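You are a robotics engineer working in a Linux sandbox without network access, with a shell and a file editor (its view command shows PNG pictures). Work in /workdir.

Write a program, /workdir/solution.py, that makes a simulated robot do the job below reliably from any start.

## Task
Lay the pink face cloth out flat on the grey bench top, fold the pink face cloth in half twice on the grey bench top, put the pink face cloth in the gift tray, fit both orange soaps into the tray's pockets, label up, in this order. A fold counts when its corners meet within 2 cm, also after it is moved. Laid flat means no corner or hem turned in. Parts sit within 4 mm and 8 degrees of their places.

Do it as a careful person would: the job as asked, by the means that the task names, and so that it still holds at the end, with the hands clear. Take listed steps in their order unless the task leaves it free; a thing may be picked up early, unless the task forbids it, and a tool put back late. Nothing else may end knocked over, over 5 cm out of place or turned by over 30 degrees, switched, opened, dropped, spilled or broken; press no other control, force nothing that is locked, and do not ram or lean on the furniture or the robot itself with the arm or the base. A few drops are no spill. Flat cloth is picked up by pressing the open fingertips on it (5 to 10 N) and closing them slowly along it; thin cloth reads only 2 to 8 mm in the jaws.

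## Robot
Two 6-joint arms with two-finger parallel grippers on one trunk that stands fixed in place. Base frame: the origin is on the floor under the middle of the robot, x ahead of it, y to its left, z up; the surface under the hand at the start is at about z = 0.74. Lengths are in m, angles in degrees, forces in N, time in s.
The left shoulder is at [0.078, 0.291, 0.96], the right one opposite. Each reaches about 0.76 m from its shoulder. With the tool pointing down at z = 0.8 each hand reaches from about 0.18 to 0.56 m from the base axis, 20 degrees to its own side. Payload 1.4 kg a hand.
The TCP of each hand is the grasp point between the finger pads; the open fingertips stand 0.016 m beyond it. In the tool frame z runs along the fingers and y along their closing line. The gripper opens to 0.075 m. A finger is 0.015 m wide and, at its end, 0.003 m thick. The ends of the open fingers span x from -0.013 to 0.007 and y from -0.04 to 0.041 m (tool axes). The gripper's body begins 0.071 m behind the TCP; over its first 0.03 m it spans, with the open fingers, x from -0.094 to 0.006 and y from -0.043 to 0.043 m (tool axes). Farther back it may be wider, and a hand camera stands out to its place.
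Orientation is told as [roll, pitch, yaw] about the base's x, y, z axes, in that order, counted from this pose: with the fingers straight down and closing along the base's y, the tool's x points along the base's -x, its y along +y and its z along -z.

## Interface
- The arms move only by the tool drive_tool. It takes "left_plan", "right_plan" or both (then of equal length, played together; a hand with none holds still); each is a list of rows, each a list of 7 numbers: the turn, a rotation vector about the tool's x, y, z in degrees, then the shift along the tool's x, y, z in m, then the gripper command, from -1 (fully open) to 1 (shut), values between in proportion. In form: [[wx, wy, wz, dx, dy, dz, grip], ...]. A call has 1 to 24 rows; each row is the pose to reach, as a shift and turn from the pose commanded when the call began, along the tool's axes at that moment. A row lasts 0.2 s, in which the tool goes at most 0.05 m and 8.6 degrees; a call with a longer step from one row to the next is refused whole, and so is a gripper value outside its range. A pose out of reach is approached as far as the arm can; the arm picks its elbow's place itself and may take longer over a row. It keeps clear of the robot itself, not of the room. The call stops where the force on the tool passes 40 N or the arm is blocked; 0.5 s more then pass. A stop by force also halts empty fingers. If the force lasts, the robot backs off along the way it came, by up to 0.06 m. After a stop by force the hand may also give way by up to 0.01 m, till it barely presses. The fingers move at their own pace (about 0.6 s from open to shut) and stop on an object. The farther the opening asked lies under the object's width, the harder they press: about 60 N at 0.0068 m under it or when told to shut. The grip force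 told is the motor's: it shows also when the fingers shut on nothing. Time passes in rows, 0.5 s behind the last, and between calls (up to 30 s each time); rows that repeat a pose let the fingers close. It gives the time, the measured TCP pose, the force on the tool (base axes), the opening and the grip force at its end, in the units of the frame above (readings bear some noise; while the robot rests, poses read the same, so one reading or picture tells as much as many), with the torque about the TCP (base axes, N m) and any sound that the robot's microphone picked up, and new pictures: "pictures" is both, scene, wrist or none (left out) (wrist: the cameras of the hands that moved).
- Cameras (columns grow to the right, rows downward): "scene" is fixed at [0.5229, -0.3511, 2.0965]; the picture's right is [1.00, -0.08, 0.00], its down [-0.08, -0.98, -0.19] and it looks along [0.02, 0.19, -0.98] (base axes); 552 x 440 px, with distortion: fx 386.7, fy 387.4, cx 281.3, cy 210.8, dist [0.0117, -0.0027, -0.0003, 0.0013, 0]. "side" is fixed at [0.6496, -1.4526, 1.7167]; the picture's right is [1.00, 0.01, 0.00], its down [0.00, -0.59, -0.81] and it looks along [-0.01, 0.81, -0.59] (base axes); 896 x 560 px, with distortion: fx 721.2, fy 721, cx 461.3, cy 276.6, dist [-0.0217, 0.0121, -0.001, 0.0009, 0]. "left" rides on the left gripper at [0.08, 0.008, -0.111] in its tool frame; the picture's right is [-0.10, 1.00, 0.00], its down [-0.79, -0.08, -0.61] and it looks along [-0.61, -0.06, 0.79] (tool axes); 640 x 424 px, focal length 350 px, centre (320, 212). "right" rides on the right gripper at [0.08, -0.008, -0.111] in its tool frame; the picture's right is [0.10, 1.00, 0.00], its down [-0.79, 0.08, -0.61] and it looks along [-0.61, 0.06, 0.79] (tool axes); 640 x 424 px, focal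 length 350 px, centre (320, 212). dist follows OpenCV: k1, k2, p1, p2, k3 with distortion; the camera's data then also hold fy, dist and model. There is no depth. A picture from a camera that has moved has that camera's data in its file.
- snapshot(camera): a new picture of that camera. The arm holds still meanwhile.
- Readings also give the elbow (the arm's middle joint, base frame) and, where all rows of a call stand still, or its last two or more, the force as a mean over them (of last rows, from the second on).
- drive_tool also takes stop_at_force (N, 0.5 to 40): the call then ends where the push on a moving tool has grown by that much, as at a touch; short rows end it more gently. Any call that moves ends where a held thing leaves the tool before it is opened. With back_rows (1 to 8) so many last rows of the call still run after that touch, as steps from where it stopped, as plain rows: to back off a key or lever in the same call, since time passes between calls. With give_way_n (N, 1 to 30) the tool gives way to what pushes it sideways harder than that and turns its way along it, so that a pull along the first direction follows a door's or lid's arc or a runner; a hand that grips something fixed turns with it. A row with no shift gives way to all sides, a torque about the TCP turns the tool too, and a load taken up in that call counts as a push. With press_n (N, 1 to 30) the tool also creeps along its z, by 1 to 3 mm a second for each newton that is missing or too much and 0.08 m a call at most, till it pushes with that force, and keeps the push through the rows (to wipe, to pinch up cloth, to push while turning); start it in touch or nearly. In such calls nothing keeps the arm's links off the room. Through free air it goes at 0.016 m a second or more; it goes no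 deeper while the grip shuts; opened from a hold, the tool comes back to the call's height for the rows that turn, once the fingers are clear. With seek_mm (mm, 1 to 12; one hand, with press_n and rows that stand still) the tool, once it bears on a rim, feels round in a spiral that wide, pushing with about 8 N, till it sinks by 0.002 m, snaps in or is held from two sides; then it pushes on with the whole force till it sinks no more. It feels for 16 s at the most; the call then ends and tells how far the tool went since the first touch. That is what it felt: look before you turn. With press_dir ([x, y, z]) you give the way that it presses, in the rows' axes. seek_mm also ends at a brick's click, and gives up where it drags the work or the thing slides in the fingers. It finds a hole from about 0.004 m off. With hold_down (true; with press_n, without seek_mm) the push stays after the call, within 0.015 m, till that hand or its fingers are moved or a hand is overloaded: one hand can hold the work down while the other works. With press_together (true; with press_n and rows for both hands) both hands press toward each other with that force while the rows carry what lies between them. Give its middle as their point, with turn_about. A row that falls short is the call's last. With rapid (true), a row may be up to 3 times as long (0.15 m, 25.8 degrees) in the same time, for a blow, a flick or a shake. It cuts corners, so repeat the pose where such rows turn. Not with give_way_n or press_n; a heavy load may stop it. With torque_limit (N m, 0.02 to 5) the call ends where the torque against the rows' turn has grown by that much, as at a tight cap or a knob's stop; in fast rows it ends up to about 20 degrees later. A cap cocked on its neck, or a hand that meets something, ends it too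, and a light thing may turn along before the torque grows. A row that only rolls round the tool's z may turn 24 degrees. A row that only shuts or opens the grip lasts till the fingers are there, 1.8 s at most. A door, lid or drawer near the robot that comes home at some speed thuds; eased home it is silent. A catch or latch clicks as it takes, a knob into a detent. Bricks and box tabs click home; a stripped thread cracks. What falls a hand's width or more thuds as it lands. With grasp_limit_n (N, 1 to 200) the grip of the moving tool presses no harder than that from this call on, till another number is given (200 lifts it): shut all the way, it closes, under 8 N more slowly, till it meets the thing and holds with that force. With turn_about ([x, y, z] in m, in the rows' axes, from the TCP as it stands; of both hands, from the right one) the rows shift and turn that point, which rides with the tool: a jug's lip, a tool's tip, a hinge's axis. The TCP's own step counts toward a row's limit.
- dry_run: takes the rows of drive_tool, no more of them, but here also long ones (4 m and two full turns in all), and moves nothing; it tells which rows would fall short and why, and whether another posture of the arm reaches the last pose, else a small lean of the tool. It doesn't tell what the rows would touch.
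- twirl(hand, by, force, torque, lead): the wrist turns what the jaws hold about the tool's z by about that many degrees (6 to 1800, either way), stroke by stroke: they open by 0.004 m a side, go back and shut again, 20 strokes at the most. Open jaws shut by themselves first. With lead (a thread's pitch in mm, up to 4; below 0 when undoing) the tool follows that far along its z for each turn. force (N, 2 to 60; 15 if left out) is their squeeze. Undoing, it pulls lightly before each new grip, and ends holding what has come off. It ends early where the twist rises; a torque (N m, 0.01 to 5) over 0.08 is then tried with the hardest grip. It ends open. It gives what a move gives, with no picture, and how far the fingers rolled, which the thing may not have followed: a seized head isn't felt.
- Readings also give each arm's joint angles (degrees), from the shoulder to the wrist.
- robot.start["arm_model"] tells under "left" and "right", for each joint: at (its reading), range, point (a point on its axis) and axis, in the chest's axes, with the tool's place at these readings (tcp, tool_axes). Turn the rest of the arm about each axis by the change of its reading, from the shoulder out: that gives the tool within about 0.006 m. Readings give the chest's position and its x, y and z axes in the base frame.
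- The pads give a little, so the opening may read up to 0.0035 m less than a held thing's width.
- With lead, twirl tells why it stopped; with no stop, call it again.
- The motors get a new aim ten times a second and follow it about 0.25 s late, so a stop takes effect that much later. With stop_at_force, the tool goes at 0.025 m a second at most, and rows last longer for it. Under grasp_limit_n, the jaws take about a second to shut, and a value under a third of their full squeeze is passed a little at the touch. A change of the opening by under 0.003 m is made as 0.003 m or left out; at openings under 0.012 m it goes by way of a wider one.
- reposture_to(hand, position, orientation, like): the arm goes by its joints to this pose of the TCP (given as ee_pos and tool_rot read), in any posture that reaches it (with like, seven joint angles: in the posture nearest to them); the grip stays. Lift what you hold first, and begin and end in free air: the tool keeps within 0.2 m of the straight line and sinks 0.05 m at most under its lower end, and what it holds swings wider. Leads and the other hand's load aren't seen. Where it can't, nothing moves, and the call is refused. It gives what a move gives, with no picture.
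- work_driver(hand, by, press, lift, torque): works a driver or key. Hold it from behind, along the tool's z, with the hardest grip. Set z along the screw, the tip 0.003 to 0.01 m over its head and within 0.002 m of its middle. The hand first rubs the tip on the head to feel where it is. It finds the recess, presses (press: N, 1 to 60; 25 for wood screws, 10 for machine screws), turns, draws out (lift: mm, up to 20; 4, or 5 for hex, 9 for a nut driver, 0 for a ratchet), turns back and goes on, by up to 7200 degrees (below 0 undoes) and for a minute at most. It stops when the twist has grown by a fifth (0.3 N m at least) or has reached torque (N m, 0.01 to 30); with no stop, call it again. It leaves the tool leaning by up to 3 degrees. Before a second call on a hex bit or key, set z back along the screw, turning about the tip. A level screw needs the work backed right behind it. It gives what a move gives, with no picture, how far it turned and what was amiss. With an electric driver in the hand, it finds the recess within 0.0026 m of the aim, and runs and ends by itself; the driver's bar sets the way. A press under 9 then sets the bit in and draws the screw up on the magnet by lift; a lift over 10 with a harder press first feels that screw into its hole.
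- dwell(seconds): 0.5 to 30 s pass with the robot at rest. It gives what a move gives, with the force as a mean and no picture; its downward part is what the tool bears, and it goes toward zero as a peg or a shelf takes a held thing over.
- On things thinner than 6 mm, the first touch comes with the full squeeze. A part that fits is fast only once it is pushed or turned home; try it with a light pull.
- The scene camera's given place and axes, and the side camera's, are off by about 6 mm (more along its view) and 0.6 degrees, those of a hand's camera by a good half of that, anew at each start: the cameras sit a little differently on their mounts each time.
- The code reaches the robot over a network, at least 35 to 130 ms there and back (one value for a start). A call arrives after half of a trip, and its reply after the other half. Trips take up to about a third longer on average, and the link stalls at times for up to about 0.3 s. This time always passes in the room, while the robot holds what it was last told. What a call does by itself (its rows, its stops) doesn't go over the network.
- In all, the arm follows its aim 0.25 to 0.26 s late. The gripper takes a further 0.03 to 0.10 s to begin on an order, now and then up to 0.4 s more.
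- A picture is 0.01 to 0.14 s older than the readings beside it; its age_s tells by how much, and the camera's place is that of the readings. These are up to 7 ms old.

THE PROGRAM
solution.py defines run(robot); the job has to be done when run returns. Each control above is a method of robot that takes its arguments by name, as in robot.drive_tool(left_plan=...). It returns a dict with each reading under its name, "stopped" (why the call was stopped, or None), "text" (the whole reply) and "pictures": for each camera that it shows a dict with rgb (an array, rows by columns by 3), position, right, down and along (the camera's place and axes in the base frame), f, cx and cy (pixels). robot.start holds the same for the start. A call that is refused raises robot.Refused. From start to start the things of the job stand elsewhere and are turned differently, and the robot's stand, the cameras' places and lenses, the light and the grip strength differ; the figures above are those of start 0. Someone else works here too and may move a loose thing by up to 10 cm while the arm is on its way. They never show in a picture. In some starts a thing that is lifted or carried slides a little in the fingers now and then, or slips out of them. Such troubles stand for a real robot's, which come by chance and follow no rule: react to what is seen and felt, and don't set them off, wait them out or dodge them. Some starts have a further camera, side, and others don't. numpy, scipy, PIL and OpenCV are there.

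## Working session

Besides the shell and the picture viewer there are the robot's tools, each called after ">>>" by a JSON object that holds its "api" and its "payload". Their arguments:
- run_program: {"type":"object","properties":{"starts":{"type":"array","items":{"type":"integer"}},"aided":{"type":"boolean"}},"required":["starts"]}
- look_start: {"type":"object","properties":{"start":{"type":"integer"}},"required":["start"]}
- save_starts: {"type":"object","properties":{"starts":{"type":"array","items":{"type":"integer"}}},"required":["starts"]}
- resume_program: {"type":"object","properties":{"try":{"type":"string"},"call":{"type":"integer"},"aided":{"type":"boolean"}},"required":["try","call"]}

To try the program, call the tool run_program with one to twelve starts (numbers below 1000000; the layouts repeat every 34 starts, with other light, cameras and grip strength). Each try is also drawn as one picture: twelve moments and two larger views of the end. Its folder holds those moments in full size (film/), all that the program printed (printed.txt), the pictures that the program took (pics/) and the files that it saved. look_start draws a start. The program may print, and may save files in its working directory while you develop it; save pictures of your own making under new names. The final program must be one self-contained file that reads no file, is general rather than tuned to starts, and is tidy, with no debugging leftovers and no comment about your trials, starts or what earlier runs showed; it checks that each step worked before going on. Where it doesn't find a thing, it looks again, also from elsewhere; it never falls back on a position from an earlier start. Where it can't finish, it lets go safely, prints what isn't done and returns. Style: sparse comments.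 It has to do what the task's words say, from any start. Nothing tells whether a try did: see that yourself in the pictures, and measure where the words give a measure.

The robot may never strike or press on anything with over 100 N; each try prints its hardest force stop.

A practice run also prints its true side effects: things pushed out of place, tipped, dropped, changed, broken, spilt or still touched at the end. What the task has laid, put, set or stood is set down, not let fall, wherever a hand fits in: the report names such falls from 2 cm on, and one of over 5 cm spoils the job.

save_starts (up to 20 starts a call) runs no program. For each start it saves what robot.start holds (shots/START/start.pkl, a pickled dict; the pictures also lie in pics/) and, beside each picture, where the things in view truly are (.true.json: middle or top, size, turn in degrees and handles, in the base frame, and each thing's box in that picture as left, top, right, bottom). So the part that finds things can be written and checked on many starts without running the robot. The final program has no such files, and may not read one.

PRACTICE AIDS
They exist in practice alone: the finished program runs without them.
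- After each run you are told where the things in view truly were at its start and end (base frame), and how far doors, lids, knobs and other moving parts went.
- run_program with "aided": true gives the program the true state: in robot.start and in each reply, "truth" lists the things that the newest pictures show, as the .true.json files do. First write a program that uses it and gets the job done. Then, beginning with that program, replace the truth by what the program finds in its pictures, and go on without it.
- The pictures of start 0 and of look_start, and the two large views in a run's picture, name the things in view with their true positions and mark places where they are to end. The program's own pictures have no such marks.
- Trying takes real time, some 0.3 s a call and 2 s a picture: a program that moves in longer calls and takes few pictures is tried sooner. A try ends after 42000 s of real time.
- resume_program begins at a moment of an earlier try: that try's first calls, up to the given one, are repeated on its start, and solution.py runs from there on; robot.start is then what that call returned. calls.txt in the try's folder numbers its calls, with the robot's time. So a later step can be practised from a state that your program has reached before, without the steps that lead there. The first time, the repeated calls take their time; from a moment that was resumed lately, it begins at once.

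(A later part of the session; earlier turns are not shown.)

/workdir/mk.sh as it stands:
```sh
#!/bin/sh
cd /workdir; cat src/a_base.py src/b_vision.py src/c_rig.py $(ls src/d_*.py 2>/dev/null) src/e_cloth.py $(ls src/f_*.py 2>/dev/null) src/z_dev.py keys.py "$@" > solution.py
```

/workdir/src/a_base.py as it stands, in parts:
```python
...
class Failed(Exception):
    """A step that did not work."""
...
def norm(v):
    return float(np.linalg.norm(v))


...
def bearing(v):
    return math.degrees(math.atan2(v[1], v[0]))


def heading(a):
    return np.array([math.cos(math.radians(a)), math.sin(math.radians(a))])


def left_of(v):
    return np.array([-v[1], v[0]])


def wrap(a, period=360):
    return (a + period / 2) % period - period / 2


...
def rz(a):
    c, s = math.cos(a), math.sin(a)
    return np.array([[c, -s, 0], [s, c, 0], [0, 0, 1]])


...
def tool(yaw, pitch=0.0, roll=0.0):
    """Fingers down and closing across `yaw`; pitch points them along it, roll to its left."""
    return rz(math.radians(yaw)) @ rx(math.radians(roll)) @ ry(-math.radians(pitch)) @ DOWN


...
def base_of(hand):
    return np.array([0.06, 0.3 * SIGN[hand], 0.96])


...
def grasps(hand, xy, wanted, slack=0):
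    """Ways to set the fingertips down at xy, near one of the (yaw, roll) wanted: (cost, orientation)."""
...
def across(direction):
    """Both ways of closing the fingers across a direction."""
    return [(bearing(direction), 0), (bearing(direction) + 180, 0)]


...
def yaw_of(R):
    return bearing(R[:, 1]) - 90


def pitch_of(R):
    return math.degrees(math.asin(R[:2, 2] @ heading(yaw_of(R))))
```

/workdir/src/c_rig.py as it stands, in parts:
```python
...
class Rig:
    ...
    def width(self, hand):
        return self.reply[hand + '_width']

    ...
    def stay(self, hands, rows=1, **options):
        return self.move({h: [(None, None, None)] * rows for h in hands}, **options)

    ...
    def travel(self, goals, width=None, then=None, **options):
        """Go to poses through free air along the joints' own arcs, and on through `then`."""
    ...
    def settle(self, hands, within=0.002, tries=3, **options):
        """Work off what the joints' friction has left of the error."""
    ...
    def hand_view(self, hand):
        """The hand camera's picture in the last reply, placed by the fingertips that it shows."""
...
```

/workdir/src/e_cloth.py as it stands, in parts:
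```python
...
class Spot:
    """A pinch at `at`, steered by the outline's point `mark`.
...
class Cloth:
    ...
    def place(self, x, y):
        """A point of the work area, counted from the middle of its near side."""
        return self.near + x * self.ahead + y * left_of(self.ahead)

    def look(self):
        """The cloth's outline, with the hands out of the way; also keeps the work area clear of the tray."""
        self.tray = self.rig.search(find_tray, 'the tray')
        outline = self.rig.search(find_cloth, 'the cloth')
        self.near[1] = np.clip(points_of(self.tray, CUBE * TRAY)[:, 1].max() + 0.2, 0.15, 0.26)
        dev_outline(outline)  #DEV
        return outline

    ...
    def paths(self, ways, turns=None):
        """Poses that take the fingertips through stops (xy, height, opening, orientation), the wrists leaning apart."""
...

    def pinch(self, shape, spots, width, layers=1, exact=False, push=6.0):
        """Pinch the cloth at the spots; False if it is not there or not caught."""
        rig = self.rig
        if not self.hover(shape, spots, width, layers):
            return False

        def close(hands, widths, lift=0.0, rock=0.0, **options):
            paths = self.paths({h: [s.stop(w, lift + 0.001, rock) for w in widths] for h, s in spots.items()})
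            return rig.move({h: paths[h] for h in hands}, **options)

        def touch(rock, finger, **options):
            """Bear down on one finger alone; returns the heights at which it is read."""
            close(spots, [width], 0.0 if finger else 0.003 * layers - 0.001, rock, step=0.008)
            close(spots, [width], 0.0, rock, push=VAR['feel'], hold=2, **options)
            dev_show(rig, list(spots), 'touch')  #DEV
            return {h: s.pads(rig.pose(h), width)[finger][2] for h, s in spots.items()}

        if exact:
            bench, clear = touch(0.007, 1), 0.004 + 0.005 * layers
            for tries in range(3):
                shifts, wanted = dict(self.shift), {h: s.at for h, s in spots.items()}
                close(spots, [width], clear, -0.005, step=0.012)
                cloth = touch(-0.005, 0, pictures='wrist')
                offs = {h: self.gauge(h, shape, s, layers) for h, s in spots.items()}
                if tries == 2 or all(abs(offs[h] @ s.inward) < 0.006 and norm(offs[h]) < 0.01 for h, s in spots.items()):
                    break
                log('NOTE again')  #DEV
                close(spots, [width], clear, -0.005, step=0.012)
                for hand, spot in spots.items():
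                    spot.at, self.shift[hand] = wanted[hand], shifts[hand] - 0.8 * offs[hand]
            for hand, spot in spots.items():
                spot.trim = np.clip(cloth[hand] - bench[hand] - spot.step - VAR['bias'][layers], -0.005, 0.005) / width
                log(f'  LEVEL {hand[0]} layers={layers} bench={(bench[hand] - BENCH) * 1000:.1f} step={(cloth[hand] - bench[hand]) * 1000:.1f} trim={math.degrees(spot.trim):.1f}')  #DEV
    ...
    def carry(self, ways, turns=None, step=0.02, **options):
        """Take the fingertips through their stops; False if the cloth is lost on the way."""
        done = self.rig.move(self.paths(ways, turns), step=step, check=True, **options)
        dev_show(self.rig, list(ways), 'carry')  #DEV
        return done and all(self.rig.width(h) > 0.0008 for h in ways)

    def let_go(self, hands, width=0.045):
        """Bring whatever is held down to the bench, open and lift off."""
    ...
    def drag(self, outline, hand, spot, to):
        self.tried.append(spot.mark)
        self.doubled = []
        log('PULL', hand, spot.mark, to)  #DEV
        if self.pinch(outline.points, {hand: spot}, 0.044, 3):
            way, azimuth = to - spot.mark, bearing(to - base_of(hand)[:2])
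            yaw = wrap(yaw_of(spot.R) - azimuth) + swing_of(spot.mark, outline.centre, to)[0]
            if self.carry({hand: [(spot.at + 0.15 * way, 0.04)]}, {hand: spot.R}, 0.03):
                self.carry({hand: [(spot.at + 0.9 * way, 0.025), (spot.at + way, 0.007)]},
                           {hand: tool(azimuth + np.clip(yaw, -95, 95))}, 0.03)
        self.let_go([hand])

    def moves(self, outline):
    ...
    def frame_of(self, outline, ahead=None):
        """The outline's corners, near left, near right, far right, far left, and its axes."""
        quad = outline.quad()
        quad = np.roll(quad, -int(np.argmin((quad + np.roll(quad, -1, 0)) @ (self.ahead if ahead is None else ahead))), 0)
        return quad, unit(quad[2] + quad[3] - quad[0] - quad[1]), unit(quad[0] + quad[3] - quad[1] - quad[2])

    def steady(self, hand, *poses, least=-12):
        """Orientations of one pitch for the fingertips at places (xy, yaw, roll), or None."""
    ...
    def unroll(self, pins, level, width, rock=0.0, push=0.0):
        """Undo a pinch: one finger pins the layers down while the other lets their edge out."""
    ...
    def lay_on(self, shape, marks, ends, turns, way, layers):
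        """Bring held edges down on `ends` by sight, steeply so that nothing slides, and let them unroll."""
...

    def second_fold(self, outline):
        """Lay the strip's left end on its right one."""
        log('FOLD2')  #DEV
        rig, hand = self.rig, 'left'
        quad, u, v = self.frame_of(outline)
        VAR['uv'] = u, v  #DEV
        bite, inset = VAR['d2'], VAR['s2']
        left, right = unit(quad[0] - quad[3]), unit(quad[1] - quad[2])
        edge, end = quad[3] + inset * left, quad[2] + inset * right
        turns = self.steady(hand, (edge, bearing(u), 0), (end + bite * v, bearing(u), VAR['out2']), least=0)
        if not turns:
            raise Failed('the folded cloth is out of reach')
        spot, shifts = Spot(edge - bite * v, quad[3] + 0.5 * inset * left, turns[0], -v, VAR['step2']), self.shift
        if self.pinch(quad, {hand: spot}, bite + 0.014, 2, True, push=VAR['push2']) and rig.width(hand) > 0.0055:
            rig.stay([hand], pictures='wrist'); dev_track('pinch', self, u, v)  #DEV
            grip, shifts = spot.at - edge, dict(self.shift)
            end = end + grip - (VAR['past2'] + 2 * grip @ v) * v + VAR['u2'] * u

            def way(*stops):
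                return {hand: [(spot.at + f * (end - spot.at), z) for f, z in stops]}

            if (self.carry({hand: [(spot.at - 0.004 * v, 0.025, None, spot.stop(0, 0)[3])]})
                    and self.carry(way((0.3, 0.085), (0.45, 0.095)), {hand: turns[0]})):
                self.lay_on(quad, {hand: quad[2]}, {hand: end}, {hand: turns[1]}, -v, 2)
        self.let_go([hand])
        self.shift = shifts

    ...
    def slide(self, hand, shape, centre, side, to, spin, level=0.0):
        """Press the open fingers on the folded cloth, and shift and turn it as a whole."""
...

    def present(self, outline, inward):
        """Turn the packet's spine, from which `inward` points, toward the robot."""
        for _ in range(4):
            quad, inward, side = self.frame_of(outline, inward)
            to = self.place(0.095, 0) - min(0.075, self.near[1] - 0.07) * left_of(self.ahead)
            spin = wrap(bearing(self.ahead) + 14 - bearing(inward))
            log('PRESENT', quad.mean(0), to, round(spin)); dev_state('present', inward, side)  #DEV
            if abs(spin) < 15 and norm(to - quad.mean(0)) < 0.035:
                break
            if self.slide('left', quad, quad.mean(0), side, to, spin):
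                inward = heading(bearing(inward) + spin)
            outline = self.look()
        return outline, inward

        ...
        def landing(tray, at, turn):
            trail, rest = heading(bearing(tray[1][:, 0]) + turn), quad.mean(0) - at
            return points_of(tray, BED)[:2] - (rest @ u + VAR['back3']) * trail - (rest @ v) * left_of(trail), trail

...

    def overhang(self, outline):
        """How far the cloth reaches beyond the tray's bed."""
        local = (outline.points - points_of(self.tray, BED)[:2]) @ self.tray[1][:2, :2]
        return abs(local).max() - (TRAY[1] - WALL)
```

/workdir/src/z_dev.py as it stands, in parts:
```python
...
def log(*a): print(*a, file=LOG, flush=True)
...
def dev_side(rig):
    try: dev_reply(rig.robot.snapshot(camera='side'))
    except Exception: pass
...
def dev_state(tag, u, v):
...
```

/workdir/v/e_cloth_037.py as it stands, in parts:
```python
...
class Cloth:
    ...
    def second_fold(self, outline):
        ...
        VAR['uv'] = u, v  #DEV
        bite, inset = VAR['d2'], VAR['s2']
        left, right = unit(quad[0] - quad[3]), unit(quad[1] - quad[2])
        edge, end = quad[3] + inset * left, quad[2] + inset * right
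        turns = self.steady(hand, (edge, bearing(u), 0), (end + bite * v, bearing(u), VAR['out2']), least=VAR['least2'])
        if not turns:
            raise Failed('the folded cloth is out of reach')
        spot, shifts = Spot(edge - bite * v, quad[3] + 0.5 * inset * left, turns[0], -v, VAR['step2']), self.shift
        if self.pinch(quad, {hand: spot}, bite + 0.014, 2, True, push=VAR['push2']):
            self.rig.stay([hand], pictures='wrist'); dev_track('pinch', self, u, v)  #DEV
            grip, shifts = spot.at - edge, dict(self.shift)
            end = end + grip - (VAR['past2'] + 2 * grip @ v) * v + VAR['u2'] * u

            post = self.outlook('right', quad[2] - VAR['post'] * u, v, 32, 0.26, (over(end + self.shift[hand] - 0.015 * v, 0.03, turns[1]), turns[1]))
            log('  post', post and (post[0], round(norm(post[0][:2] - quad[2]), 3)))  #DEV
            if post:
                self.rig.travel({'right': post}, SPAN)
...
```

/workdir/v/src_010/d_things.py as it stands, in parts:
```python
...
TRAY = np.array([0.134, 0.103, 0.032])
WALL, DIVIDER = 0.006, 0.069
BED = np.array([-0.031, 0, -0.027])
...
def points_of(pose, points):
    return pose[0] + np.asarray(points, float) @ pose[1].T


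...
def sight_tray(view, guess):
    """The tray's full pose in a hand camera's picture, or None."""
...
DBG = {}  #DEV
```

View /workdir/runs/039_start3/film.png

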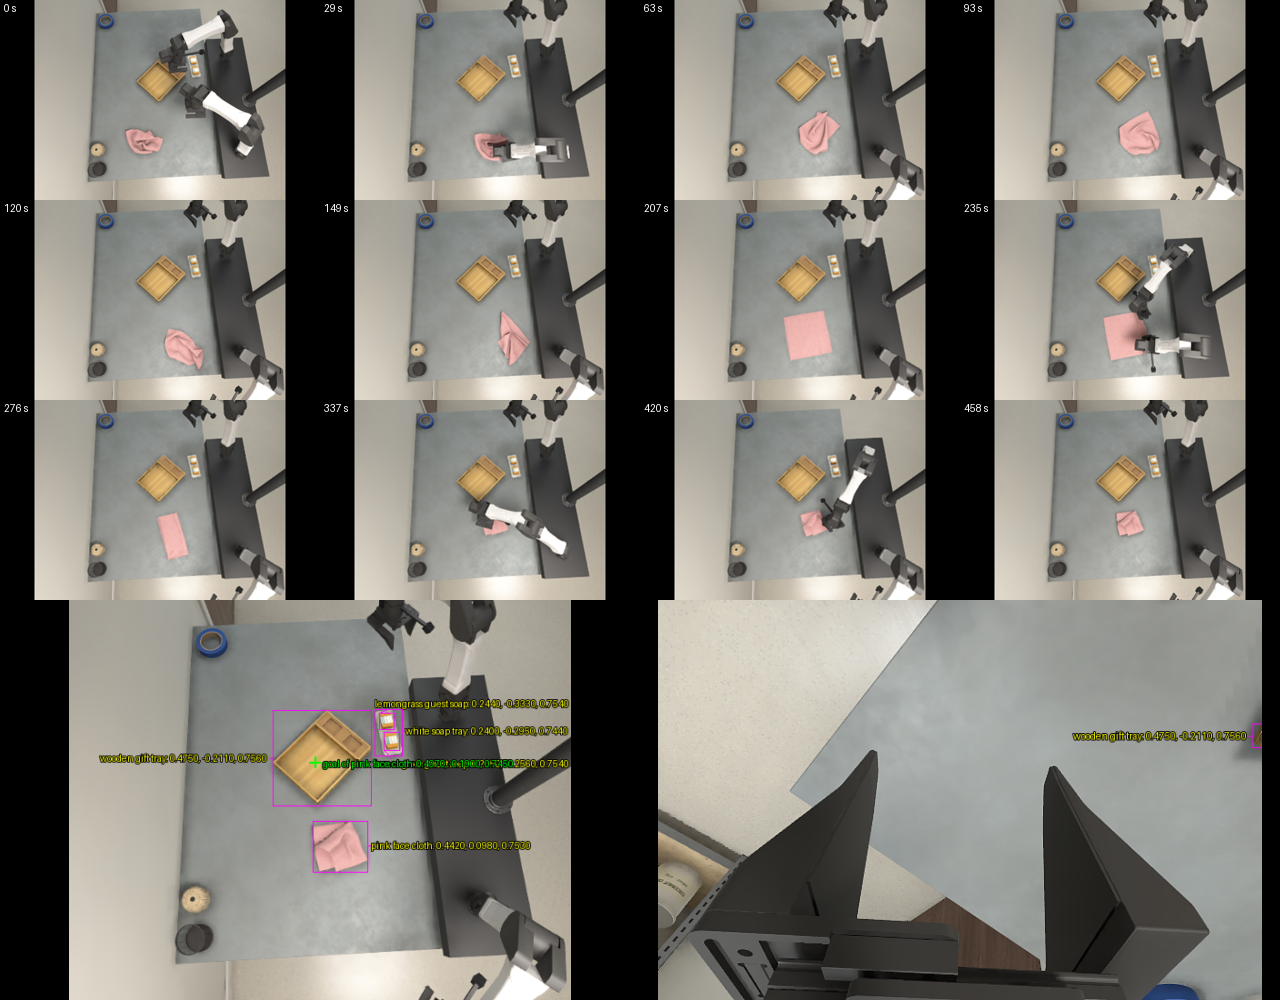

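```bash
cd /workdir; for d in 039_start2 039_start3 039_start12 039_start22 038_start4 038_start5 038_start10 038_start19; do echo "== $d"; awk '/^FOLD2/{on=1} /^ST fold2/{print substr($0,1,70); on=0} on&&/gauge|LEVEL/{printf "%s; ", $0} on&&/^  (pinch|regrip|carry)/{match($0,/w=[0-9.]+/); printf "%s ", substr($0,RSTART+2,RLENGTH-2)}' runs/$d/log.txt | sed 's/  */ /g; s/0\.00//g' | cut -c1-330; done; awk '/^FOLD2/{on=1} /^ST fold2/{on=0} on&&/^TR/' runs/039_start3/log.txt | cut -c1-150;  awk '/^FOLD2/{on=1} /^ST fold2/{on=0} on&&/^TR/' runs/039_start12/log.txt | cut -c1-150; grep -n "def match_outline" -A50 src/b_vision.py
```

```text
== 039_start2
 gauge l in=0.2 side=16.1 level=3.6; gauge l in=-1.0 side=6.4 level=4.1; LEVEL l layers=2 bench=-1.2 step=5.6 trim=-1.7; 78 67 66 66 66 66 66 66 0.0518 0.0518 ST fold2 B[-10, -14] C[16, -16] D[10, -12] max=26 z [3, 6, 3, 21] A [4
== 039_start3
 gauge l in=-1.9 side=4.0 level=5.0; LEVEL l layers=2 bench=2.2 step=4.4 trim=-3.1; 69 48 44 42 42 42 42 42 0.0523 0.0523 ST fold2 B[-12, -6] C[11, -3] D[13, 35] max=48 z [3, 9, 11, 17] A [518
== 039_start12
 gauge l in=0.4 side=-1.8 level=2.9; LEVEL l layers=2 bench=-0.6 step=3.9 trim=-3.6; 83 8 77 66 66 66 66 65 0.0517 0.0517 ST fold2 B[-6, -13] C[4, -10] D[-9, -3] max=15 z [3, 9, 14, 25] A [469
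== 039_start22
 gauge l in=1.7 side=7.1 level=4.1; LEVEL l layers=2 bench=-0.3 step=4.7 trim=-2.8; 68 65 63 63 63 63 63 63 0.0524 0.0524 ST fold2 B[-7, -2] C[-4, -7] D[-1, 6] max=13 z [3, 10, 21, 27] A [470,
== 038_start4
 gauge l in=-0.3 side=7.1 level=3.6; LEVEL l layers=2 bench=0.2 step=4.1 trim=-3.5; 7 57 55 55 55 55 55 55 55 55 0.052 0.052 ST fold2 B[5, -12] C[19, 6] D[0, 13] max=25 z [3, 7, 8, 22] A [462, 59
== 038_start5
 gauge l in=0.8 side=-0.5 level=3.0; LEVEL l layers=2 bench=0.4 step=3.1 trim=-4.6; 67 63 63 61 61 61 61 61 61 63 0.0523 0.0521 ST fold2 B[-5, -3] C[-10, -10] D[-25, 5] max=25 z [3, 10, 19, 24] A [4
== 038_start10
 gauge l in=1.6 side=3.9 level=2.6; LEVEL l layers=2 bench=-0.0 step=3.8 trim=-3.8; 67 63 63 63 63 63 ST fold2 B[14, -9] C[23, -12] D[-3, -2] max=27 z [3, 5, 12, 22] A [469
== 038_start19
 gauge l in=4.0 side=13.1 level=4.1; gauge l in=1.4 side=1.0 level=4.2; LEVEL l layers=2 bench=1.8 step=3.8 trim=-3.8; 83 66 54 53 53 ST fold2 B[0, -15] C[-2, 56] D[-24, 97] max=114 z [3, 13, 31, 27] A [4
TR pinch L tip [469, 192, 8] C [511, 201, 24] D [508, 211, 15] sh [3, -6] | R tip [109, -564, 169] B [508, -49, 12] A [519, -43, 3] sh [-2, 5] top 24
TR lay L tip [478, 34, 99] C [527, 30, 112] D [525, 38, 90] sh [3, -7] | R tip [109, -564, 169] B [508, -49, 12] A [519, -43, 3] sh [-2, 5] top 116
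TR lay L tip [479, -7, 73] C [529, -5, 85] D [529, 3, 65] sh [3, -7] | R tip [109, -564, 169] B [508, -49, 12] A [519, -43, 3] sh [-2, 5] top 92
TR lay L tip [480, -17, 56] C [531, -13, 68] D [530, -5, 51] sh [3, -7] | R tip [109, -564, 169] B [508, -49, 12] A [519, -43, 3] sh [-2, 5] top 76
TR placed L tip [482, -28, 26] C [531, -27, 38] D [531, -14, 16] sh [3, -7] | R tip [108, -563, 169] B [508, -49, 9] A [519, -43, 3] sh [-2, 5] top 49
TR low L tip [479, -16, 17] C [524, -18, 27] D [525, 0, 17] sh [3, -7] | R tip [108, -563, 169] B [499, -37, 10] A [511, -32, 3] sh [-2, 5] top 47
TR pinned L tip [483, -46, 25] C [527, -28, 29] D [531, 3, 18] sh [3, -7] | R tip [108, -563, 169] B [507, -37, 9] A [518, -31, 3] sh [-2, 5] top 47
TR pinch L tip [411, 281, 3] C [465, 293, 15] D [447, 300, 8] sh [-1, 17] | R tip [213, -524, 174] B [465, 41, 16] A [472, 53, 4] sh [-8, 25] top 27
TR lay L tip [420, 123, 98] C [474, 106, 101] D [458, 125, 109] sh [-2, 33] | R tip [213, -524, 174] B [465, 41, 16] A [472, 52, 4] sh [-8, 25] top 13
TR lay L tip [421, 99, 73] C [476, 84, 76] D [461, 102, 84] sh [-2, 31] | R tip [213, -524, 174] B [465, 41, 16] A [472, 52, 4] sh [-8, 25] top 107
TR lay L tip [422, 85, 54] C [477, 68, 56] D [461, 88, 65] sh [-2, 30] | R tip [213, -524, 174] B [466, 41, 15] A [472, 52, 4] sh [-8, 25] top 85
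TR placed L tip [423, 75, 24] C [474, 53, 33] D [461, 74, 38] sh [-2, 30] | R tip [213, -524, 174] B [466, 40, 10] A [472, 52, 3] sh [-8, 25] top 56
TR low L tip [421, 85, 18] C [471, 67, 33] D [456, 87, 35] sh [-2, 30] | R tip [213, -524, 174] B [464, 50, 11] A [469, 63, 3] sh [-8, 25] top 58
TR pinned L tip [422, 57, 23] C [473, 45, 14] D [457, 51, 27] sh [-2, 30] | R tip [213, -524, 174] B [465, 41, 9] A [470, 54, 3] sh [-8, 25] top 33
221:def match_outline(view, points, xy, radius, search, z):
222-    """Where a hand camera sees the stretch of the outline round xy: the shift, or None."""
223-    res, half = 0.001, 1.5 * radius + search
224-    patch = Patch(view, xy - half, xy + half, res, BENCH + z)
225-    sample = np.where(patch.seen, 2.0 * patch.pink() - 1, 0)
226-    pad = int(search / res)
227-    drawn = np.zeros(np.add(sample.shape, 2 * pad), np.uint8)
228-    cv2.fillPoly(drawn, [np.round(((points - patch.low) / res + pad) * 8).astype(np.int32)], 1, shift=3)
229-    drawn = 2 * drawn.astype(np.float32) - 1
230-    shifts = (pad - np.stack(np.meshgrid(np.arange(2 * pad + 1), np.arange(2 * pad + 1)), -1)) * res
231-    shift = np.zeros(2)
232-    for spread in (max(radius, 0.8 * search), radius, radius):
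233-        weight = np.exp(-((patch.xy - xy - shift) ** 2).sum(-1) / (2 * spread ** 2)) * patch.seen
234-        if (weight * (sample > 0)).sum() < 0.03 * weight.sum():
235-            return None
236-        score = cv2.matchTemplate(drawn, (sample * weight / weight.sum()).astype(np.float32), cv2.TM_CCORR)
237-        best = np.unravel_index(np.argmax(score - 0.015 * (shifts ** 2).sum(-1) / search ** 2), score.shape)
238-        shift = shifts[best]
239-    DBG['match'] = round(float(score[best]), 2)  #DEV
240-    return shift if score[best] > 0.7 and abs(shift).max() < search else None
241-
242-
```

```bash
cd /workdir; grep -B9 -A4 "65 N" runs/039_start3/log.txt | cut -c1-170; grep -B5 -A3 "at 40 N" runs/039_start22/log.txt | cut -c1-170; sed -n 120,220p src/b_vision.py; sed -n 1,40p src/d_things.py
```

```text
NOTE again
  touch   t=428 r p=[0.335 0.105 0.769] e=[3.1 2.1 9.9] rot=[ -9. -26. 110.] F=[-2.  1. 10.] w=0.0554 ff=0.1
  sight right [ 13. -14.] [-3. 15.] 0.87
  gauge r in=-6.5 side=18.0 level=15.2
NOTE again
  touch   t=433 r p=[0.342 0.094 0.769] e=[2.8 3.6 9.8] rot=[ -9. -26. 110.] F=[-1. -0. 10.] w=0.0554 ff=0.0
  sight right [ 11. -14.] [5. 2.] 0.9
  gauge r in=-4.5 side=19.1 level=15.1
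  LEVEL r layers=4 bench=11.0 step=7.2 trim=-1.9
  | ['stopped in row 13 (right hand): the force on the tool passed its limit at 65 N (the readings are from after the stop); the commanded pose is now the measured one']
  pinch   t=438 r p=[0.356 0.108 0.766] e=[-5.6  8.1 13.5] rot=[-42. -19. 123.] F=[-6. -4. 16.] w=0.004 ff=51.8
LOOK t=447/3085 area=0.30 angles=[95, 101, 93, 113] open=0.3 top=0.788 oc=[[0.504, 0.173, 0.751], [0.453, 0.177, 0.756], [0.504, 0.163, 0.743], [0.511, 0.153, 0.749]]
ST stow B[5, -11] C[2, 10] D[-48, 24] max=63 z [3, 9, 11, 16] A [525, 55] top 48 t=447
off centre [0.002 0.291] area 0.303 overhang 0.242
FOLD1
  sight left [ 3. -8.] [-5.  0.] 0.98
  sight right [ 0. -4.] [-7. -1.] 0.98
  sight left [-2.  0.] [-2. -8.] 0.98
  sight right [ 0. -2.] [-7. -5.] 0.98
  | ['stopped in row 2 (left hand): the force on the tool passed its limit at 40 N (the readings are from after the stop); the commanded pose is now the measured one']
  touch   t=214 l p=[0.304 0.285 0.762] e=[-12.5   0.2   1. ] rot=[ 11. -14. -93.] F=[-0. -0. 19.] w=0.039 ff=0.1
  touch   t=214 r p=[0.298 0.048 0.761] e=[-6.6 -7.4  0.1] rot=[-13. -15.  94.] F=[-0.  0. 14.] w=0.039 ff=0.0
  touch   t=217 l p=[0.321 0.284 0.761] e=[ 0.2 -0.8  3.4] rot=[ -4. -14. -90.] F=[-1. -1. 10.] w=0.0388 ff=0.1


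def ramp(level, start, end):
    return np.clip((level - start) / (end - start), 0, 1)


def fit_line(points):
    middle = points.mean(0)
    return middle, np.linalg.svd(points - middle, full_matrices=False)[2][0]


def crossing(a, b):
    return a[0] + a[1] * np.linalg.solve(np.c_[a[1], -b[1]], b[0] - a[0])[0]


class Corner:
    def __init__(self, index, xy, inward, angle):
        self.index, self.xy, self.inward, self.angle = index, xy, inward, angle


class Outline:
    """The cloth's silhouette: points 2 mm apart, anticlockwise, and its corners."""

    STEP = 0.002

    def __init__(self, points):
        if cv2.contourArea(points.astype(np.float32), True) < 0:
            points = points[::-1]
        points = sum(np.roll(points, k, 0) for k in range(-2, 3)) / 5
        ring = np.vstack([points, points[:1]])
        run = np.r_[0, np.cumsum(np.linalg.norm(np.diff(ring, axis=0), axis=1))]
        at = np.arange(0, run[-1], self.STEP)
        self.points = np.c_[np.interp(at, run, ring[:, 0]), np.interp(at, run, ring[:, 1])]
        m = cv2.moments((self.points * 1000).astype(np.float32))
        self.area = m['m00'] / 1e6
        self.centre = np.array([m['m10'], m['m01']]) / m['m00'] / 1000
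        self.corners = self.find_corners()

    def stretch(self, a, b):
        return self.points[np.arange(a, b + 1) % len(self.points)]

    def find_corners(self):
        pts = self.points
        ahead = np.roll(pts, -14, 0) - np.roll(pts, -3, 0)
        behind = np.roll(pts, 3, 0) - np.roll(pts, 14, 0)
        bend = wrap(np.degrees(np.arctan2(ahead[:, 1], ahead[:, 0]) - np.arctan2(behind[:, 1], behind[:, 0])))
        bend = sum(np.roll(bend, k) for k in range(-3, 4)) / 7
        peak = np.max([np.roll(bend, k) for k in range(-12, 13)], 0)
        corners = []
        for i in np.flatnonzero((bend >= peak) & (bend > 38)):
            inward = unit(unit(ahead[i]) - unit(behind[i]))
            near = self.stretch(i - 6, i + 6)
            k = int(np.argmin(near @ inward))
            corners.append(Corner(i + k - 6, near[k], inward, 180 - bend[i]))
        return corners

    def between(self, a, b):
        return self.stretch(a.index, a.index + (b.index - a.index) % len(self.points))

    def bulge(self, a, b):
        """How far the outline strays from the straight line from corner a on to corner b."""
        return float(abs((self.between(a, b) - a.xy) @ left_of(unit(b.xy - a.xy))).max())

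    def quad(self):
        """The four crossings of the sides of the enclosing rectangle, each side fitted by itself."""
        box = cv2.boxPoints(cv2.minAreaRect((self.points * 1000).astype(np.float32))) / 1000
        if cv2.contourArea(box.astype(np.float32), True) < 0:
            box = box[::-1]
        ends = [int(np.argmin(np.linalg.norm(self.points - c, axis=1))) for c in box]
        lines = []
        for a, b in zip(ends, ends[1:] + ends[:1]):
            side = self.stretch(a, a + (b - a) % len(self.points))
            lines.append(fit_line(side[len(side) // 10:len(side) - len(side) // 10]))
        return np.array([crossing(lines[i - 1], lines[i]) for i in range(4)])

    def is_like(self, other):
        return np.linalg.norm(self.points[::5, None] - other.points, axis=2).min(1).mean() < 0.005

    def is_flat(self):
        if self.area < 0.955 * CLOTH ** 2:
            return False
        quad = self.quad()
        sides = np.linalg.norm(quad - np.roll(quad, 1, 0), axis=1)
        cut = max(np.linalg.norm(self.points - c, axis=1).min() for c in quad)
        return sides.min() > 0.955 * CLOTH and cut < 0.011


def find_cloth(view):
    patch = Patch(view, (0.05, -0.85), (1.0, 0.95), 0.0015)
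    mask = cv2.morphologyEx(patch.pink(), cv2.MORPH_CLOSE, np.ones((3, 3), np.uint8))
    contours = cv2.findContours(mask, cv2.RETR_EXTERNAL, cv2.CHAIN_APPROX_NONE)[0]
    best, most = None, 0.03
    for contour in contours:
        if 0.006 < cv2.contourArea(contour) * patch.res ** 2 < 1.4 * CLOTH ** 2:
            inside = cv2.drawContours(np.zeros_like(mask), [contour], 0, 1, -1) > 0
            pinkness = np.percentile(patch.red[inside] - patch.yellow[inside], 80)
            if pinkness > most:
                best, most = contour, pinkness
    return None if best is None else Outline(patch.place(best[:, 0]))



# ---------------------------------------------------------------- the tray and the soaps

# The tray's frame lies at the middle of its rim, x toward the pockets; a soap's at its centre, x lengthwise.
TRAY = np.array([0.134, 0.103, 0.032])
WALL, DIVIDER = 0.006, 0.069
BED = np.array([-0.031, 0, -0.027])
POCKETS = np.array([[0.1, 0.0462, -0.003], [0.1, -0.0462, -0.003]])
LIP, POCKET_DEPTH = np.array([0.022, 0.0277, 0]), 0.008
SOAP, ROUND, BAND = np.array([0.026, 0.02, 0.01]), 0.0018, 0.0143
CUBE = np.array([[x, y, z] for x in (1, -1) for y in (1, -1) for z in (1, -1)])
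BRIGHT, WARM, WOODEN = np.array([[0.4, 0.4, 0.4], [1, 0, -1], [1, 1, -1]])


def level_pose(xy, z, yaw):
    return np.array([xy[0], xy[1], z]), rz(math.radians(yaw))


def points_of(pose, points):
    return pose[0] + np.asarray(points, float) @ pose[1].T


def within(frame, pose):
    """A pose as told in another's frame."""
    return frame[1].T @ (pose[0] - frame[0]), frame[1].T @ pose[1]


def carried(frame, pose):
    return frame[0] + frame[1] @ pose[0], frame[1] @ pose[1]


def tray_edges():
    """Edges as (start, end, the way across them, the colour that is lost on crossing)."""
    x, y = TRAY[:2] - WALL / 2
    bars = [((-x, y, 0), (x, y, 0)), ((x, y, 0), (x, -y, 0)), ((x, -y, 0), (-x, -y, 0)),
            ((-x, -y, 0), (-x, y, 0)), ((DIVIDER, y, 0), (DIVIDER, -y, 0))]
    edges = []
    for a, b in np.array(bars):
        run = unit(b - a) * WALL
        for out in (np.cross(run, UP), np.cross(UP, run)):
```

```bash
cd /workdir; cp src/e_cloth.py v/e_cloth_039.py; python3 - <<'E'
s=open('src/e_cloth.py').read()
i=s.index('    def present(self, outline, inward):'); j=s.index('    def overhang(self, outline):')
new='''    def landing(self, tray, turn, rest, gap=0.03):
        """Where a pinch ends that has the packet's far side `rest` ahead and its middle to the left; and its way."""
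        trail = heading(bearing(tray[1][:, 0]) + turn)
        return points_of(tray, BED)[:2] + (HALF_BED - gap - rest[0]) * trail - rest[1] * left_of(trail), trail

    def stow_plan(self, at, inward):
        """The best way to pinch a spine at a place and land it in the tray: (cost, orientation, turn), or None."""
        hand, plans = 'right', []
        for side, turn in itertools.product((90, -90), (0, 90, 180, 270)):
            end, trail = self.landing(self.tray, turn, (0.1, -0.012))
            azimuth = bearing(end - base_of(hand)[:2])
            yaw, final, lean = bearing(inward) + side, bearing(trail) + side, -math.copysign(40, side)
            if abs(wrap(final - azimuth)) > 115 or abs(wrap(bearing(trail) - azimuth)) > 125:
                continue
            poses = (at, yaw, lean), (at, yaw, 0), (at - 0.03 * inward, yaw, 0.2 * lean)
            both = self.steady(hand, *poses, (end, final, lean), (end + 0.06 * trail, final, lean),
                               (end - 0.025 * trail, final, 0.35 * lean), least=-14)
            turns = both or self.steady(hand, *poses, least=-14)
            if turns:
                far = norm(end + 0.11 * trail - base_of(hand)[:2])
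                plans.append((abs(pitch_of(turns[1])) + 50 * (not both) + 300 * max(far - 0.58, 0)
                              + 0.2 * max(abs(wrap(final - azimuth)) - 80, 0), turns[1], turn))
        return min(plans, key=lambda p: p[0], default=None)

    def berth(self):
        """Where, and which way round, the packet is best taken up: (centre, the way from its spine)."""
        rim = points_of(self.tray, TRAY * [[1, 1, 0], [-1, 1, 0], [-1, -1, 0], [1, -1, 0]])[:, :2].astype(np.float32)
        options = []
        for x, turn in itertools.product((0.08, 0.1, 0.12), (15, 32)):
            inward = heading(bearing(self.ahead) + turn)
            ring = [a * inward + b * left_of(inward) for a in (-0.1, -0.07, 0, 0.07) for b in (-0.07, 0, 0.07)]
            for y in np.arange(-0.22, 0.05, 0.01):
                centre = self.place(x, y)
                if centre[1] > 0.04 and all(cv2.pointPolygonTest(rim, tuple(centre + d), True) < -0.03 for d in ring):
                    plans = [self.stow_plan(centre + d * self.ahead - 0.028 * inward + 0.012 * left_of(inward), inward)
                             for d in (-0.015, 0.015)]
                    options.append((sum(p[0] if p else 150 for p in plans), centre, inward))
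                    break
        if not options:
            raise Failed('there is no room beside the tray')
        log('  berths', [(round(o[0]), o[1].round(2).tolist(), round(bearing(o[2]))) for o in options])  #DEV
        return min(options, key=lambda o: o[0])[1:]

    def present(self, outline, inward):
        """Turn the packet's spine, from which `inward` points, toward the right hand."""
        to, way = self.berth()
        for _ in range(3):
            quad, inward, side = self.frame_of(outline, inward)
            spin = wrap(bearing(way) - bearing(inward))
            log('PRESENT', quad.mean(0), to, round(spin)); dev_state('present', inward, side)  #DEV
            if (abs(spin) < 20 and norm(to - quad.mean(0)) < 0.04
                    and self.stow_plan(quad[0] + VAR['d3'] * inward - VAR['s3'] * side + self.shift['right'] * 0, inward)):
                break
            if self.slide('left', quad, quad.mean(0), side, to, spin):
                inward = heading(bearing(inward) + spin)
            outline = self.look()
        return outline, inward

    def stow(self, outline, inward, stay=False):
        """Lift the packet by its spine till the layers hang free, and lay it down again; returns its new way."""
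        log('STOW', 'bench' * stay)  #DEV
        rig, hand, bite = self.rig, 'right', VAR['d3']
        quad, u, v = self.frame_of(outline, inward)
        edge = quad[0] - VAR['s3'] * v
        plan = self.stow_plan(edge + bite * u, u)
        if not plan:
            raise Failed('the folded cloth is out of reach')
        _, R, turn = plan
        log('  plan', round(plan[0]), turn, round(wrap(yaw_of(R) - bearing(u))), round(pitch_of(R)))  #DEV
        spot, tray = Spot(edge + bite * u, edge, R, u, VAR['step3'], 0.065), self.tray

        def pin(tray):
            rest = (quad[2:].mean(0) - spot.at) @ u, (quad.mean(0) - spot.at) @ v
            end, trail = (spot.at, u) if stay else self.landing(tray, turn, rest, VAR['gap'])
            found = Spot(end, None, rz(math.radians(bearing(trail) - bearing(u))) @ R, trail, spot.step)
            found.trim = spot.trim
            return found

        def down(end, *stops):
            level = self.floor[hand] + 0.005 * (not stay)
            return {hand: [(end.at + x * end.inward, level + z, None, end.stop(0, 0)[3]) for x, z in stops]}

        seen = None
        if not stay:
            end = pin(tray)
            rig.travel({hand: self.paths({hand: [(end.at + 0.02 * end.inward, 0.1, None, end.R)]})[hand][0][:2]},
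                       0.06, hold=1, pictures='wrist')
            shift = np.r_[self.shift[hand], 0]
            seen = sight_tray(rig.hand_view(hand), (tray[0] + shift, tray[1]))
            log('  tray', None if seen is None else (seen[0] - tray[0] - shift) * 1000); DBG.clear()  #DEV
        trail = u
        if self.pinch(quad, {hand: spot}, bite + 0.026, 4, True, push=VAR['push3']) and rig.width(hand) > 0.0072:
            end, far = pin(tray if seen is None else (seen[0] - np.r_[self.shift[hand], 0], seen[1])), VAR['travel']
            rig.stay([hand], pictures='wrist'); dev_state('held', u, v); VAR['uv'] = end.inward, left_of(end.inward)  #DEV
            if (self.carry({hand: [(spot.at + x * u, z) for x, z in ((0.005, 0.05), (0.03, 0.11), (0.05, 0.18))]},
                           {hand: spot.stop(0, 0)[3]})
                    and self.carry(down(end, (far, 0.175)), None, 0.025, hold=2, pictures='wrist')
                    and not dev_state('over', *VAR['uv'])  #DEV
                    and self.carry(down(end, (far, 0.13), (far - 0.022, 0.108), (0.5 * far, 0.075), (0.22 * far, 0.045),
                                        (0.005, 0.022), (0, VAR['end3'])), None, 0.012, hold=1, pictures='wrist')):
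                dev_state('down', *VAR['uv'])  #DEV
                trail = end.inward
                if VAR['butt'] and not stay:
                    end.at = end.at + VAR['butt'] * trail
                    self.carry(down(end, (0, VAR['end3'])), None, 0.008, hold=1, pictures='wrist')
                    dev_state('down', *VAR['uv'])  #DEV
                self.unroll({hand: end}, VAR['low3'] + 0.005 * (not stay), bite + 0.01, push=1.5)
        self.let_go([hand], 0.05)
        return trail

    def shake_out(self, outline, hand, corner, inward, level, push):
        """Pinch the top layer of the folded cloth near its open corner, and lift it till the rest falls open."""
        log('SHAKE', hand, level, push)  #DEV
        at = corner + 0.04 * inward
        options = grasps(hand, at + self.shift[hand], across(inward), 60)
        if options:
            spot = Spot(at, corner, options[0][1])
            if self.pinch(outline.points, {hand: spot}, 0.04, 4, push=push, level=level):
                def stop(x, y, z):
                    xy = self.place(x, y)
                    return xy, z, None, tool(bearing(xy - base_of(hand)[:2]))

                if self.carry({hand: [(at, 0.06), (at + 0.06 * inward, 0.2), (at + 0.06 * inward, 0.3)]}, {hand: spot.R}, 0.03):
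                    self.carry({hand: [stop(0.2, -0.03, 0.34)]}, None, 0.04, hold=2)
                    dev_side(self.rig)  #DEV
                    self.carry({hand: [stop(0.22, -0.02, 0.27), stop(0.1, -0.07, 0.14), stop(0.01, -0.11, 0.03), stop(0, -0.12, 0.01)]}, None, 0.04)
        self.let_go([hand])

'''
s=s[:i]+new+s[j:]
s=s.replace("return abs(local).max() - (TRAY[1] - WALL)","return abs(local).max() - HALF_BED")
s=s.replace("def pinch(self, shape, spots, width, layers=1, exact=False, push=6.0):","def pinch(self, shape, spots, width, layers=1, exact=False, push=6.0, level=0.0):")
s=s.replace("[s.stop(w, lift + 0.001, rock) for w in widths]","[s.stop(w, level + lift + 0.001, rock) for w in widths]")
s=s.replace("close(spots, [width], 0.0 if finger else 0.003 * layers - 0.001, rock, step=0.008)","close(spots, [width], 0.003 if finger else 0.003 * layers, rock, step=0.008)")
s=s.replace("norm(offs[h]) < 0.01 for h, s","norm(offs[h]) < 0.29 * s.radius for h, s")
old=s[s.index("            if (self.carry({hand: [(spot.at - 0.004 * v, 0.025"):s.index("        self.let_go([hand])\n        self.shift = shifts")]
s=s.replace(old,'''            first = {hand: [(spot.at - 0.004 * v, 0.025, None, spot.stop(0, 0)[3])]}
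            if (self.carry(first) and rig.width(hand) > least
                    and self.carry(way((0.3, 0.085), (0.45, 0.095)), {hand: turns[0]}) and rig.width(hand) > least):
                self.lay_on(quad, {hand: quad[2]}, {hand: end}, {hand: turns[1]}, -v, 2)
            else:
                log('NOTE thin', rig.width(hand))  #DEV
                # The lower layer is slipping out: draw the end back taut and let it settle.
                self.carry({hand: [(spot.at + 0.008 * v, 0.04, None, turns[0])]})
                self.carry({hand: [(spot.at + 0.02 * v, 0.04, 0.04), (spot.at + 0.035 * v, 0.05, 0.06)]}, {hand: turns[0]}, 0.008)
''')
s=s.replace("def second_fold(self, outline):","def second_fold(self, outline, least=0.0058):").replace("push=VAR['push2']) and rig.width(hand) > 0.0055:","push=VAR['push2']):")
open('src/e_cloth.py','w').write(s)
s=open('src/d_things.py').read()
if 'HALF_BED' not in s: s=s.replace("BED = np.array([-0.031, 0, -0.027])","BED, HALF_BED = np.array([-0.031, 0, -0.027]), 0.097"); open('src/d_things.py','w').write(s)
E
cat fake.py; sed -n 1,200p src/f_soap.py | head -120
```

```text
# dry check: kinematic robot with a painted flat cloth
import pickle,json,sys,numpy as np,cv2
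G={}; exec(open('solution.py').read(),G); globals().update({k:v for k,v in G.items() if not k.startswith('__')})
import os
SEQ=eval(os.environ.get('SEQ','[0,1,2,3,4]'))
class Fake:
    class Refused(Exception): pass
    def __init__(s,n):
        s.start=pickle.load(open(f'shots/{n}/start.pkl','rb')); s.start['truth']=json.load(open(f'shots/{n}/pics/000_scene.true.json'))['things']; s.st=dict(s.start); s.looks=0
        s.polys=[None,[(.54,.28),(.30,.27),(.29,.02),(.46,.04),(.53,.15)],[(.575,.283),(.31,.283),(.31,.018),(.575,.018)],[(.47,.283),(.335,.283),(.335,.018),(.47,.018)],[(.47,.15),(.335,.15),(.335,.018),(.47,.018)]]
        v=View(s.start['pictures']['scene']); v.balance(); o=find_cloth(v); s.polys[0]=o.points; t=find_tray(v); G['find_tray']=lambda view:t
    def paint(s,cam):
        cam=dict(cam); im=np.full(cam['rgb'].shape,150,np.uint8); P=np.array(s.polys[SEQ[min(max(s.looks-1,0),len(SEQ)-1)]]); P=np.vstack([np.linspace(a,b,30) for a,b in zip(P,np.roll(P,-1,0))])
        cv2.fillPoly(im,[np.clip(View(cam).pixels(np.c_[P,np.full(len(P),0.743)]),-5000,5000).astype(np.int32)],(220,160,162)); cam['rgb']=im; return cam
    def drive_tool(s,**k):
        s.st=dict(s.st); s.st['text']=''; s.st['pictures']={}
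        for h in('left','right'):
            if h+'_plan' in k:
                rows=np.array(k[h+'_plan']); assert len(rows)<=24
                assert np.linalg.norm(np.diff(np.vstack([np.zeros(3),rows[:,3:6]]),axis=0),axis=1).max()<=(0.15 if k.get("rapid") else 0.05)
                R=Rot.from_euler('xyz',s.st[h+'_tool_rot'],degrees=True).as_matrix()@DOWN; r=rows[-1]
                p=np.array(s.st[h+'_ee_pos'])+R@r[3:6]; R=R@Rot.from_rotvec(r[:3],degrees=True).as_matrix()
                s.st[h+'_ee_pos']=list(p); s.st[h+'_tool_rot']=list(Rot.from_matrix(R@DOWN).as_euler('xyz',degrees=True))
                s.st[h+'_width']=max(float(os.environ.get("W",0.008)),(1-r[6])/2*SPAN); s.st[h+'_finger_force']=50*(r[6]>0.9)
                if k.get('pictures'):
                    g=SIGN[h]; A=np.array([[-0.10*g,1,0],[-.79,-.08*g,-.61],[-.61,-.06*g,.79]])@R.T
                    s.st['pictures'][h]=s.paint(dict(s.start['pictures'][h],position=p+R@[0.08,0.008*g,-0.111],right=A[0],down=A[1],along=A[2]))
        s.st['time_s']+=0.2*len(rows)+0.6
        return s.st
    def reposture_to(s,hand,position,orientation):
        s.st=dict(s.st); s.st[hand+'_ee_pos']=position; s.st[hand+'_tool_rot']=orientation; return s.st
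    def dry_run(s,**k):
        assert all(len(v)<=24 for v in k.values()); return dict(text='every row is in reach')
    def snapshot(s,camera):
        s.looks+=camera=='scene'; return dict(truth=s.start['truth'],text='',pictures={camera:s.paint(s.start['pictures'][camera])})
for n in map(int,sys.argv[1:]):
    f=Fake(n); G['run'](f); print(n,f.st['time_s'])

# ---------------------------------------------------------------- the soaps

def seat_of(tray, pocket, flip=0, lift=0.0):
    """The pose of a soap in a pocket, or `lift` above that."""
    return carried(tray, (POCKETS[pocket] + UP * (SOAP[2] - POCKET_DEPTH + lift), rz(math.radians(90 + flip))))


def hand_for(soap, held):
    """The hand's pose that puts a soap, `held` so in its frame, at a pose."""
    R = soap[1] @ held[1].T
    return soap[0] - R @ held[0], R


def misfit(soap, tray, pocket):
    """How a soap lies off its seat: the shift in the tray's axes, the yaw and the tilt."""
    p, R = within(seat_of(tray, pocket), soap)
    return p, wrap(bearing(R[:, 0]), 180), math.degrees(math.acos(min(R[2, 2], 1)))


class Soaps:
    def __init__(self, rig):
        self.rig = rig
        self.seated = set()

    def is_placed(self, soap, tray):
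        return any(norm(misfit(soap, tray, k)[0][:2]) < 0.04 for k in self.seated)

    def survey(self):
        tray = self.rig.search(find_tray, 'the tray')
        soaps = self.rig.search(lambda view: [s for s in find_soaps(view) if not self.is_placed(s, tray)], 'a soap')
        log('SURVEY', NOW[0], tray[0], round(bearing(tray[1][:, 0])), [s[0] for s in soaps], DBG); DBG.clear()  #DEV
        return tray, soaps

    def plan(self, soap, tray):
        """Hand, hold, pocket and flip with which the hand reaches both the soap and its seat."""
        def strain(hand, p, R):
            out = np.r_[unit(p[:2] - base_of(hand)[:2]), 0]
            if not reaches(hand, p, R):
                return math.inf
            return 5 * sum(not reaches(hand, p + k * out + z * UP, R)
                           for k, z in ((-0.01, -0.01), (-0.025, 0), (0.015, 0.02), (0.03, 0.04)))

        plans = []
        for hand, yaw, pitch in itertools.product(HANDS, (90, -90, 0, 180), range(-36, 41, 4)):
            R = tool(yaw, pitch)
            held = within((-TIP * R[:, 2] + 0.009 * abs(R[2, 0]) * UP, R), (np.zeros(3), np.eye(3)))
            cost = 0.6 * abs(pitch) + 6 * (yaw % 180 == 0) + strain(hand, *hand_for(soap, held))
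            for pocket, flip in itertools.product({0, 1} - self.seated, (0, 180)) if cost < math.inf else ():
                plans.append((cost + strain(hand, *hand_for(seat_of(tray, pocket, flip), held)),
                              hand, held, pocket, flip))
        plans = [p for p in plans if p[0] < math.inf]
        return min(plans, key=lambda p: p[0])[1:] if plans else None

    def reach(self, hand, soap, held, lift=0.0):
        p, R = hand_for(soap, held)
        end = tips(p, R)
        return leaning(hand, end[:2], end[2] - BENCH + lift, R)

    def bring(self, hand, pose, step=0.012, within=0.001):
        """Go to a pose with care and take a picture there."""
        done = self.rig.move({hand: [(*pose, None)]}, step=step, hold=1)
        self.rig.settle([hand], within, 3)
        self.rig.stay([hand], pictures='wrist')
        dev_show(self.rig, hand, 'bring')  #DEV
        return done

    def look_for(self, hand, soap, tray):
        """The soap nearest to where one is expected, as the hand's camera sees it, or None."""
        view, xy = self.rig.hand_view(hand), soap[0][:2]
        rough = sorted(find_soaps(view, xy - 0.17, xy + 0.17, soap[0][2]), key=lambda s: norm(s[0] - soap[0]))
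        for guess in rough + [soap]:
            found = sight_soap(view, guess)
            log('  soap', guess[0], DBG, None if found is None else dev_pose(found)); DBG.clear()  #DEV
            if found is not None and not self.is_placed(found, tray):
                flip = 180 * (found[1][:, 0] @ soap[1][:, 0] < 0)
                return found[0], found[1] @ rz(math.radians(flip))
        return None

    def take(self, hand, soap, held, tray):
        """Grip a soap and lift it; returns how it then lies in the hand and where it lay, or None."""
        rig = self.rig
        size = 2 * abs(held[1][1]) @ SOAP
        rig.travel({hand: self.reach(hand, soap, held, 0.11)}, size + 0.018,
                   then={hand: [(*self.reach(hand, soap, held, 0.075), None)]}, hold=1, pictures='wrist')
        for look in range(4):
            seen = self.look_for(hand, soap, tray)
            if seen is None:
                return None
            soap, moved = seen, norm(seen[0] - soap[0])
            if look and moved < 0.008:
                break
            self.bring(hand, self.reach(hand, soap, held, 0.06 if moved > 0.06 else 0.026), 0.02, 0.002)
        self.bring(hand, self.reach(hand, soap, held), 0.008, 0.002)
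        log('  at soap', dev_pose(within(rig.pose(hand), sight_soap(rig.hand_view(hand), soap) or soap)), 'want', dev_pose(held), DBG); DBG.clear()  #DEV
        rig.grip([hand], 0.0, hold=3, grasp_limit_n=20)
        dev_show(rig, hand, 'grip')  #DEV
        if abs(rig.width(hand) - size) > 0.006:
            return None
        rig.move({hand: [(*self.reach(hand, soap, held, 0.056), None)]}, step=0.014, hold=1, pictures='wrist')
        held = self.in_hand(hand, rig.hand_view(hand), held)
        return held and (held, soap)

    def in_hand(self, hand, view, held):
        """How the soap now lies in the hand; None if it is gone."""
        if self.rig.width(hand) < 0.03:
            return None
        pose = self.rig.pose(hand)
        seen = sight_soap(view, carried(pose, held), 0.005)
        log('  held', None if seen is None else dev_pose(within(pose, seen)), DBG); DBG.clear()  #DEV
        return held if seen is None else within(pose, seen)

    def take_stock(self, hand, held, tray):
        """How the soap lies in the hand and where the tray is, by the last picture; None if either is lost."""
        view = self.rig.hand_view(hand)
        held = self.in_hand(hand, view, held)
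        if held is None:
            return None
        view.hide(points_of(carried(self.rig.pose(hand), held), CUBE * (SOAP + 0.001)))
        tray = sight_tray(view, tray)
```

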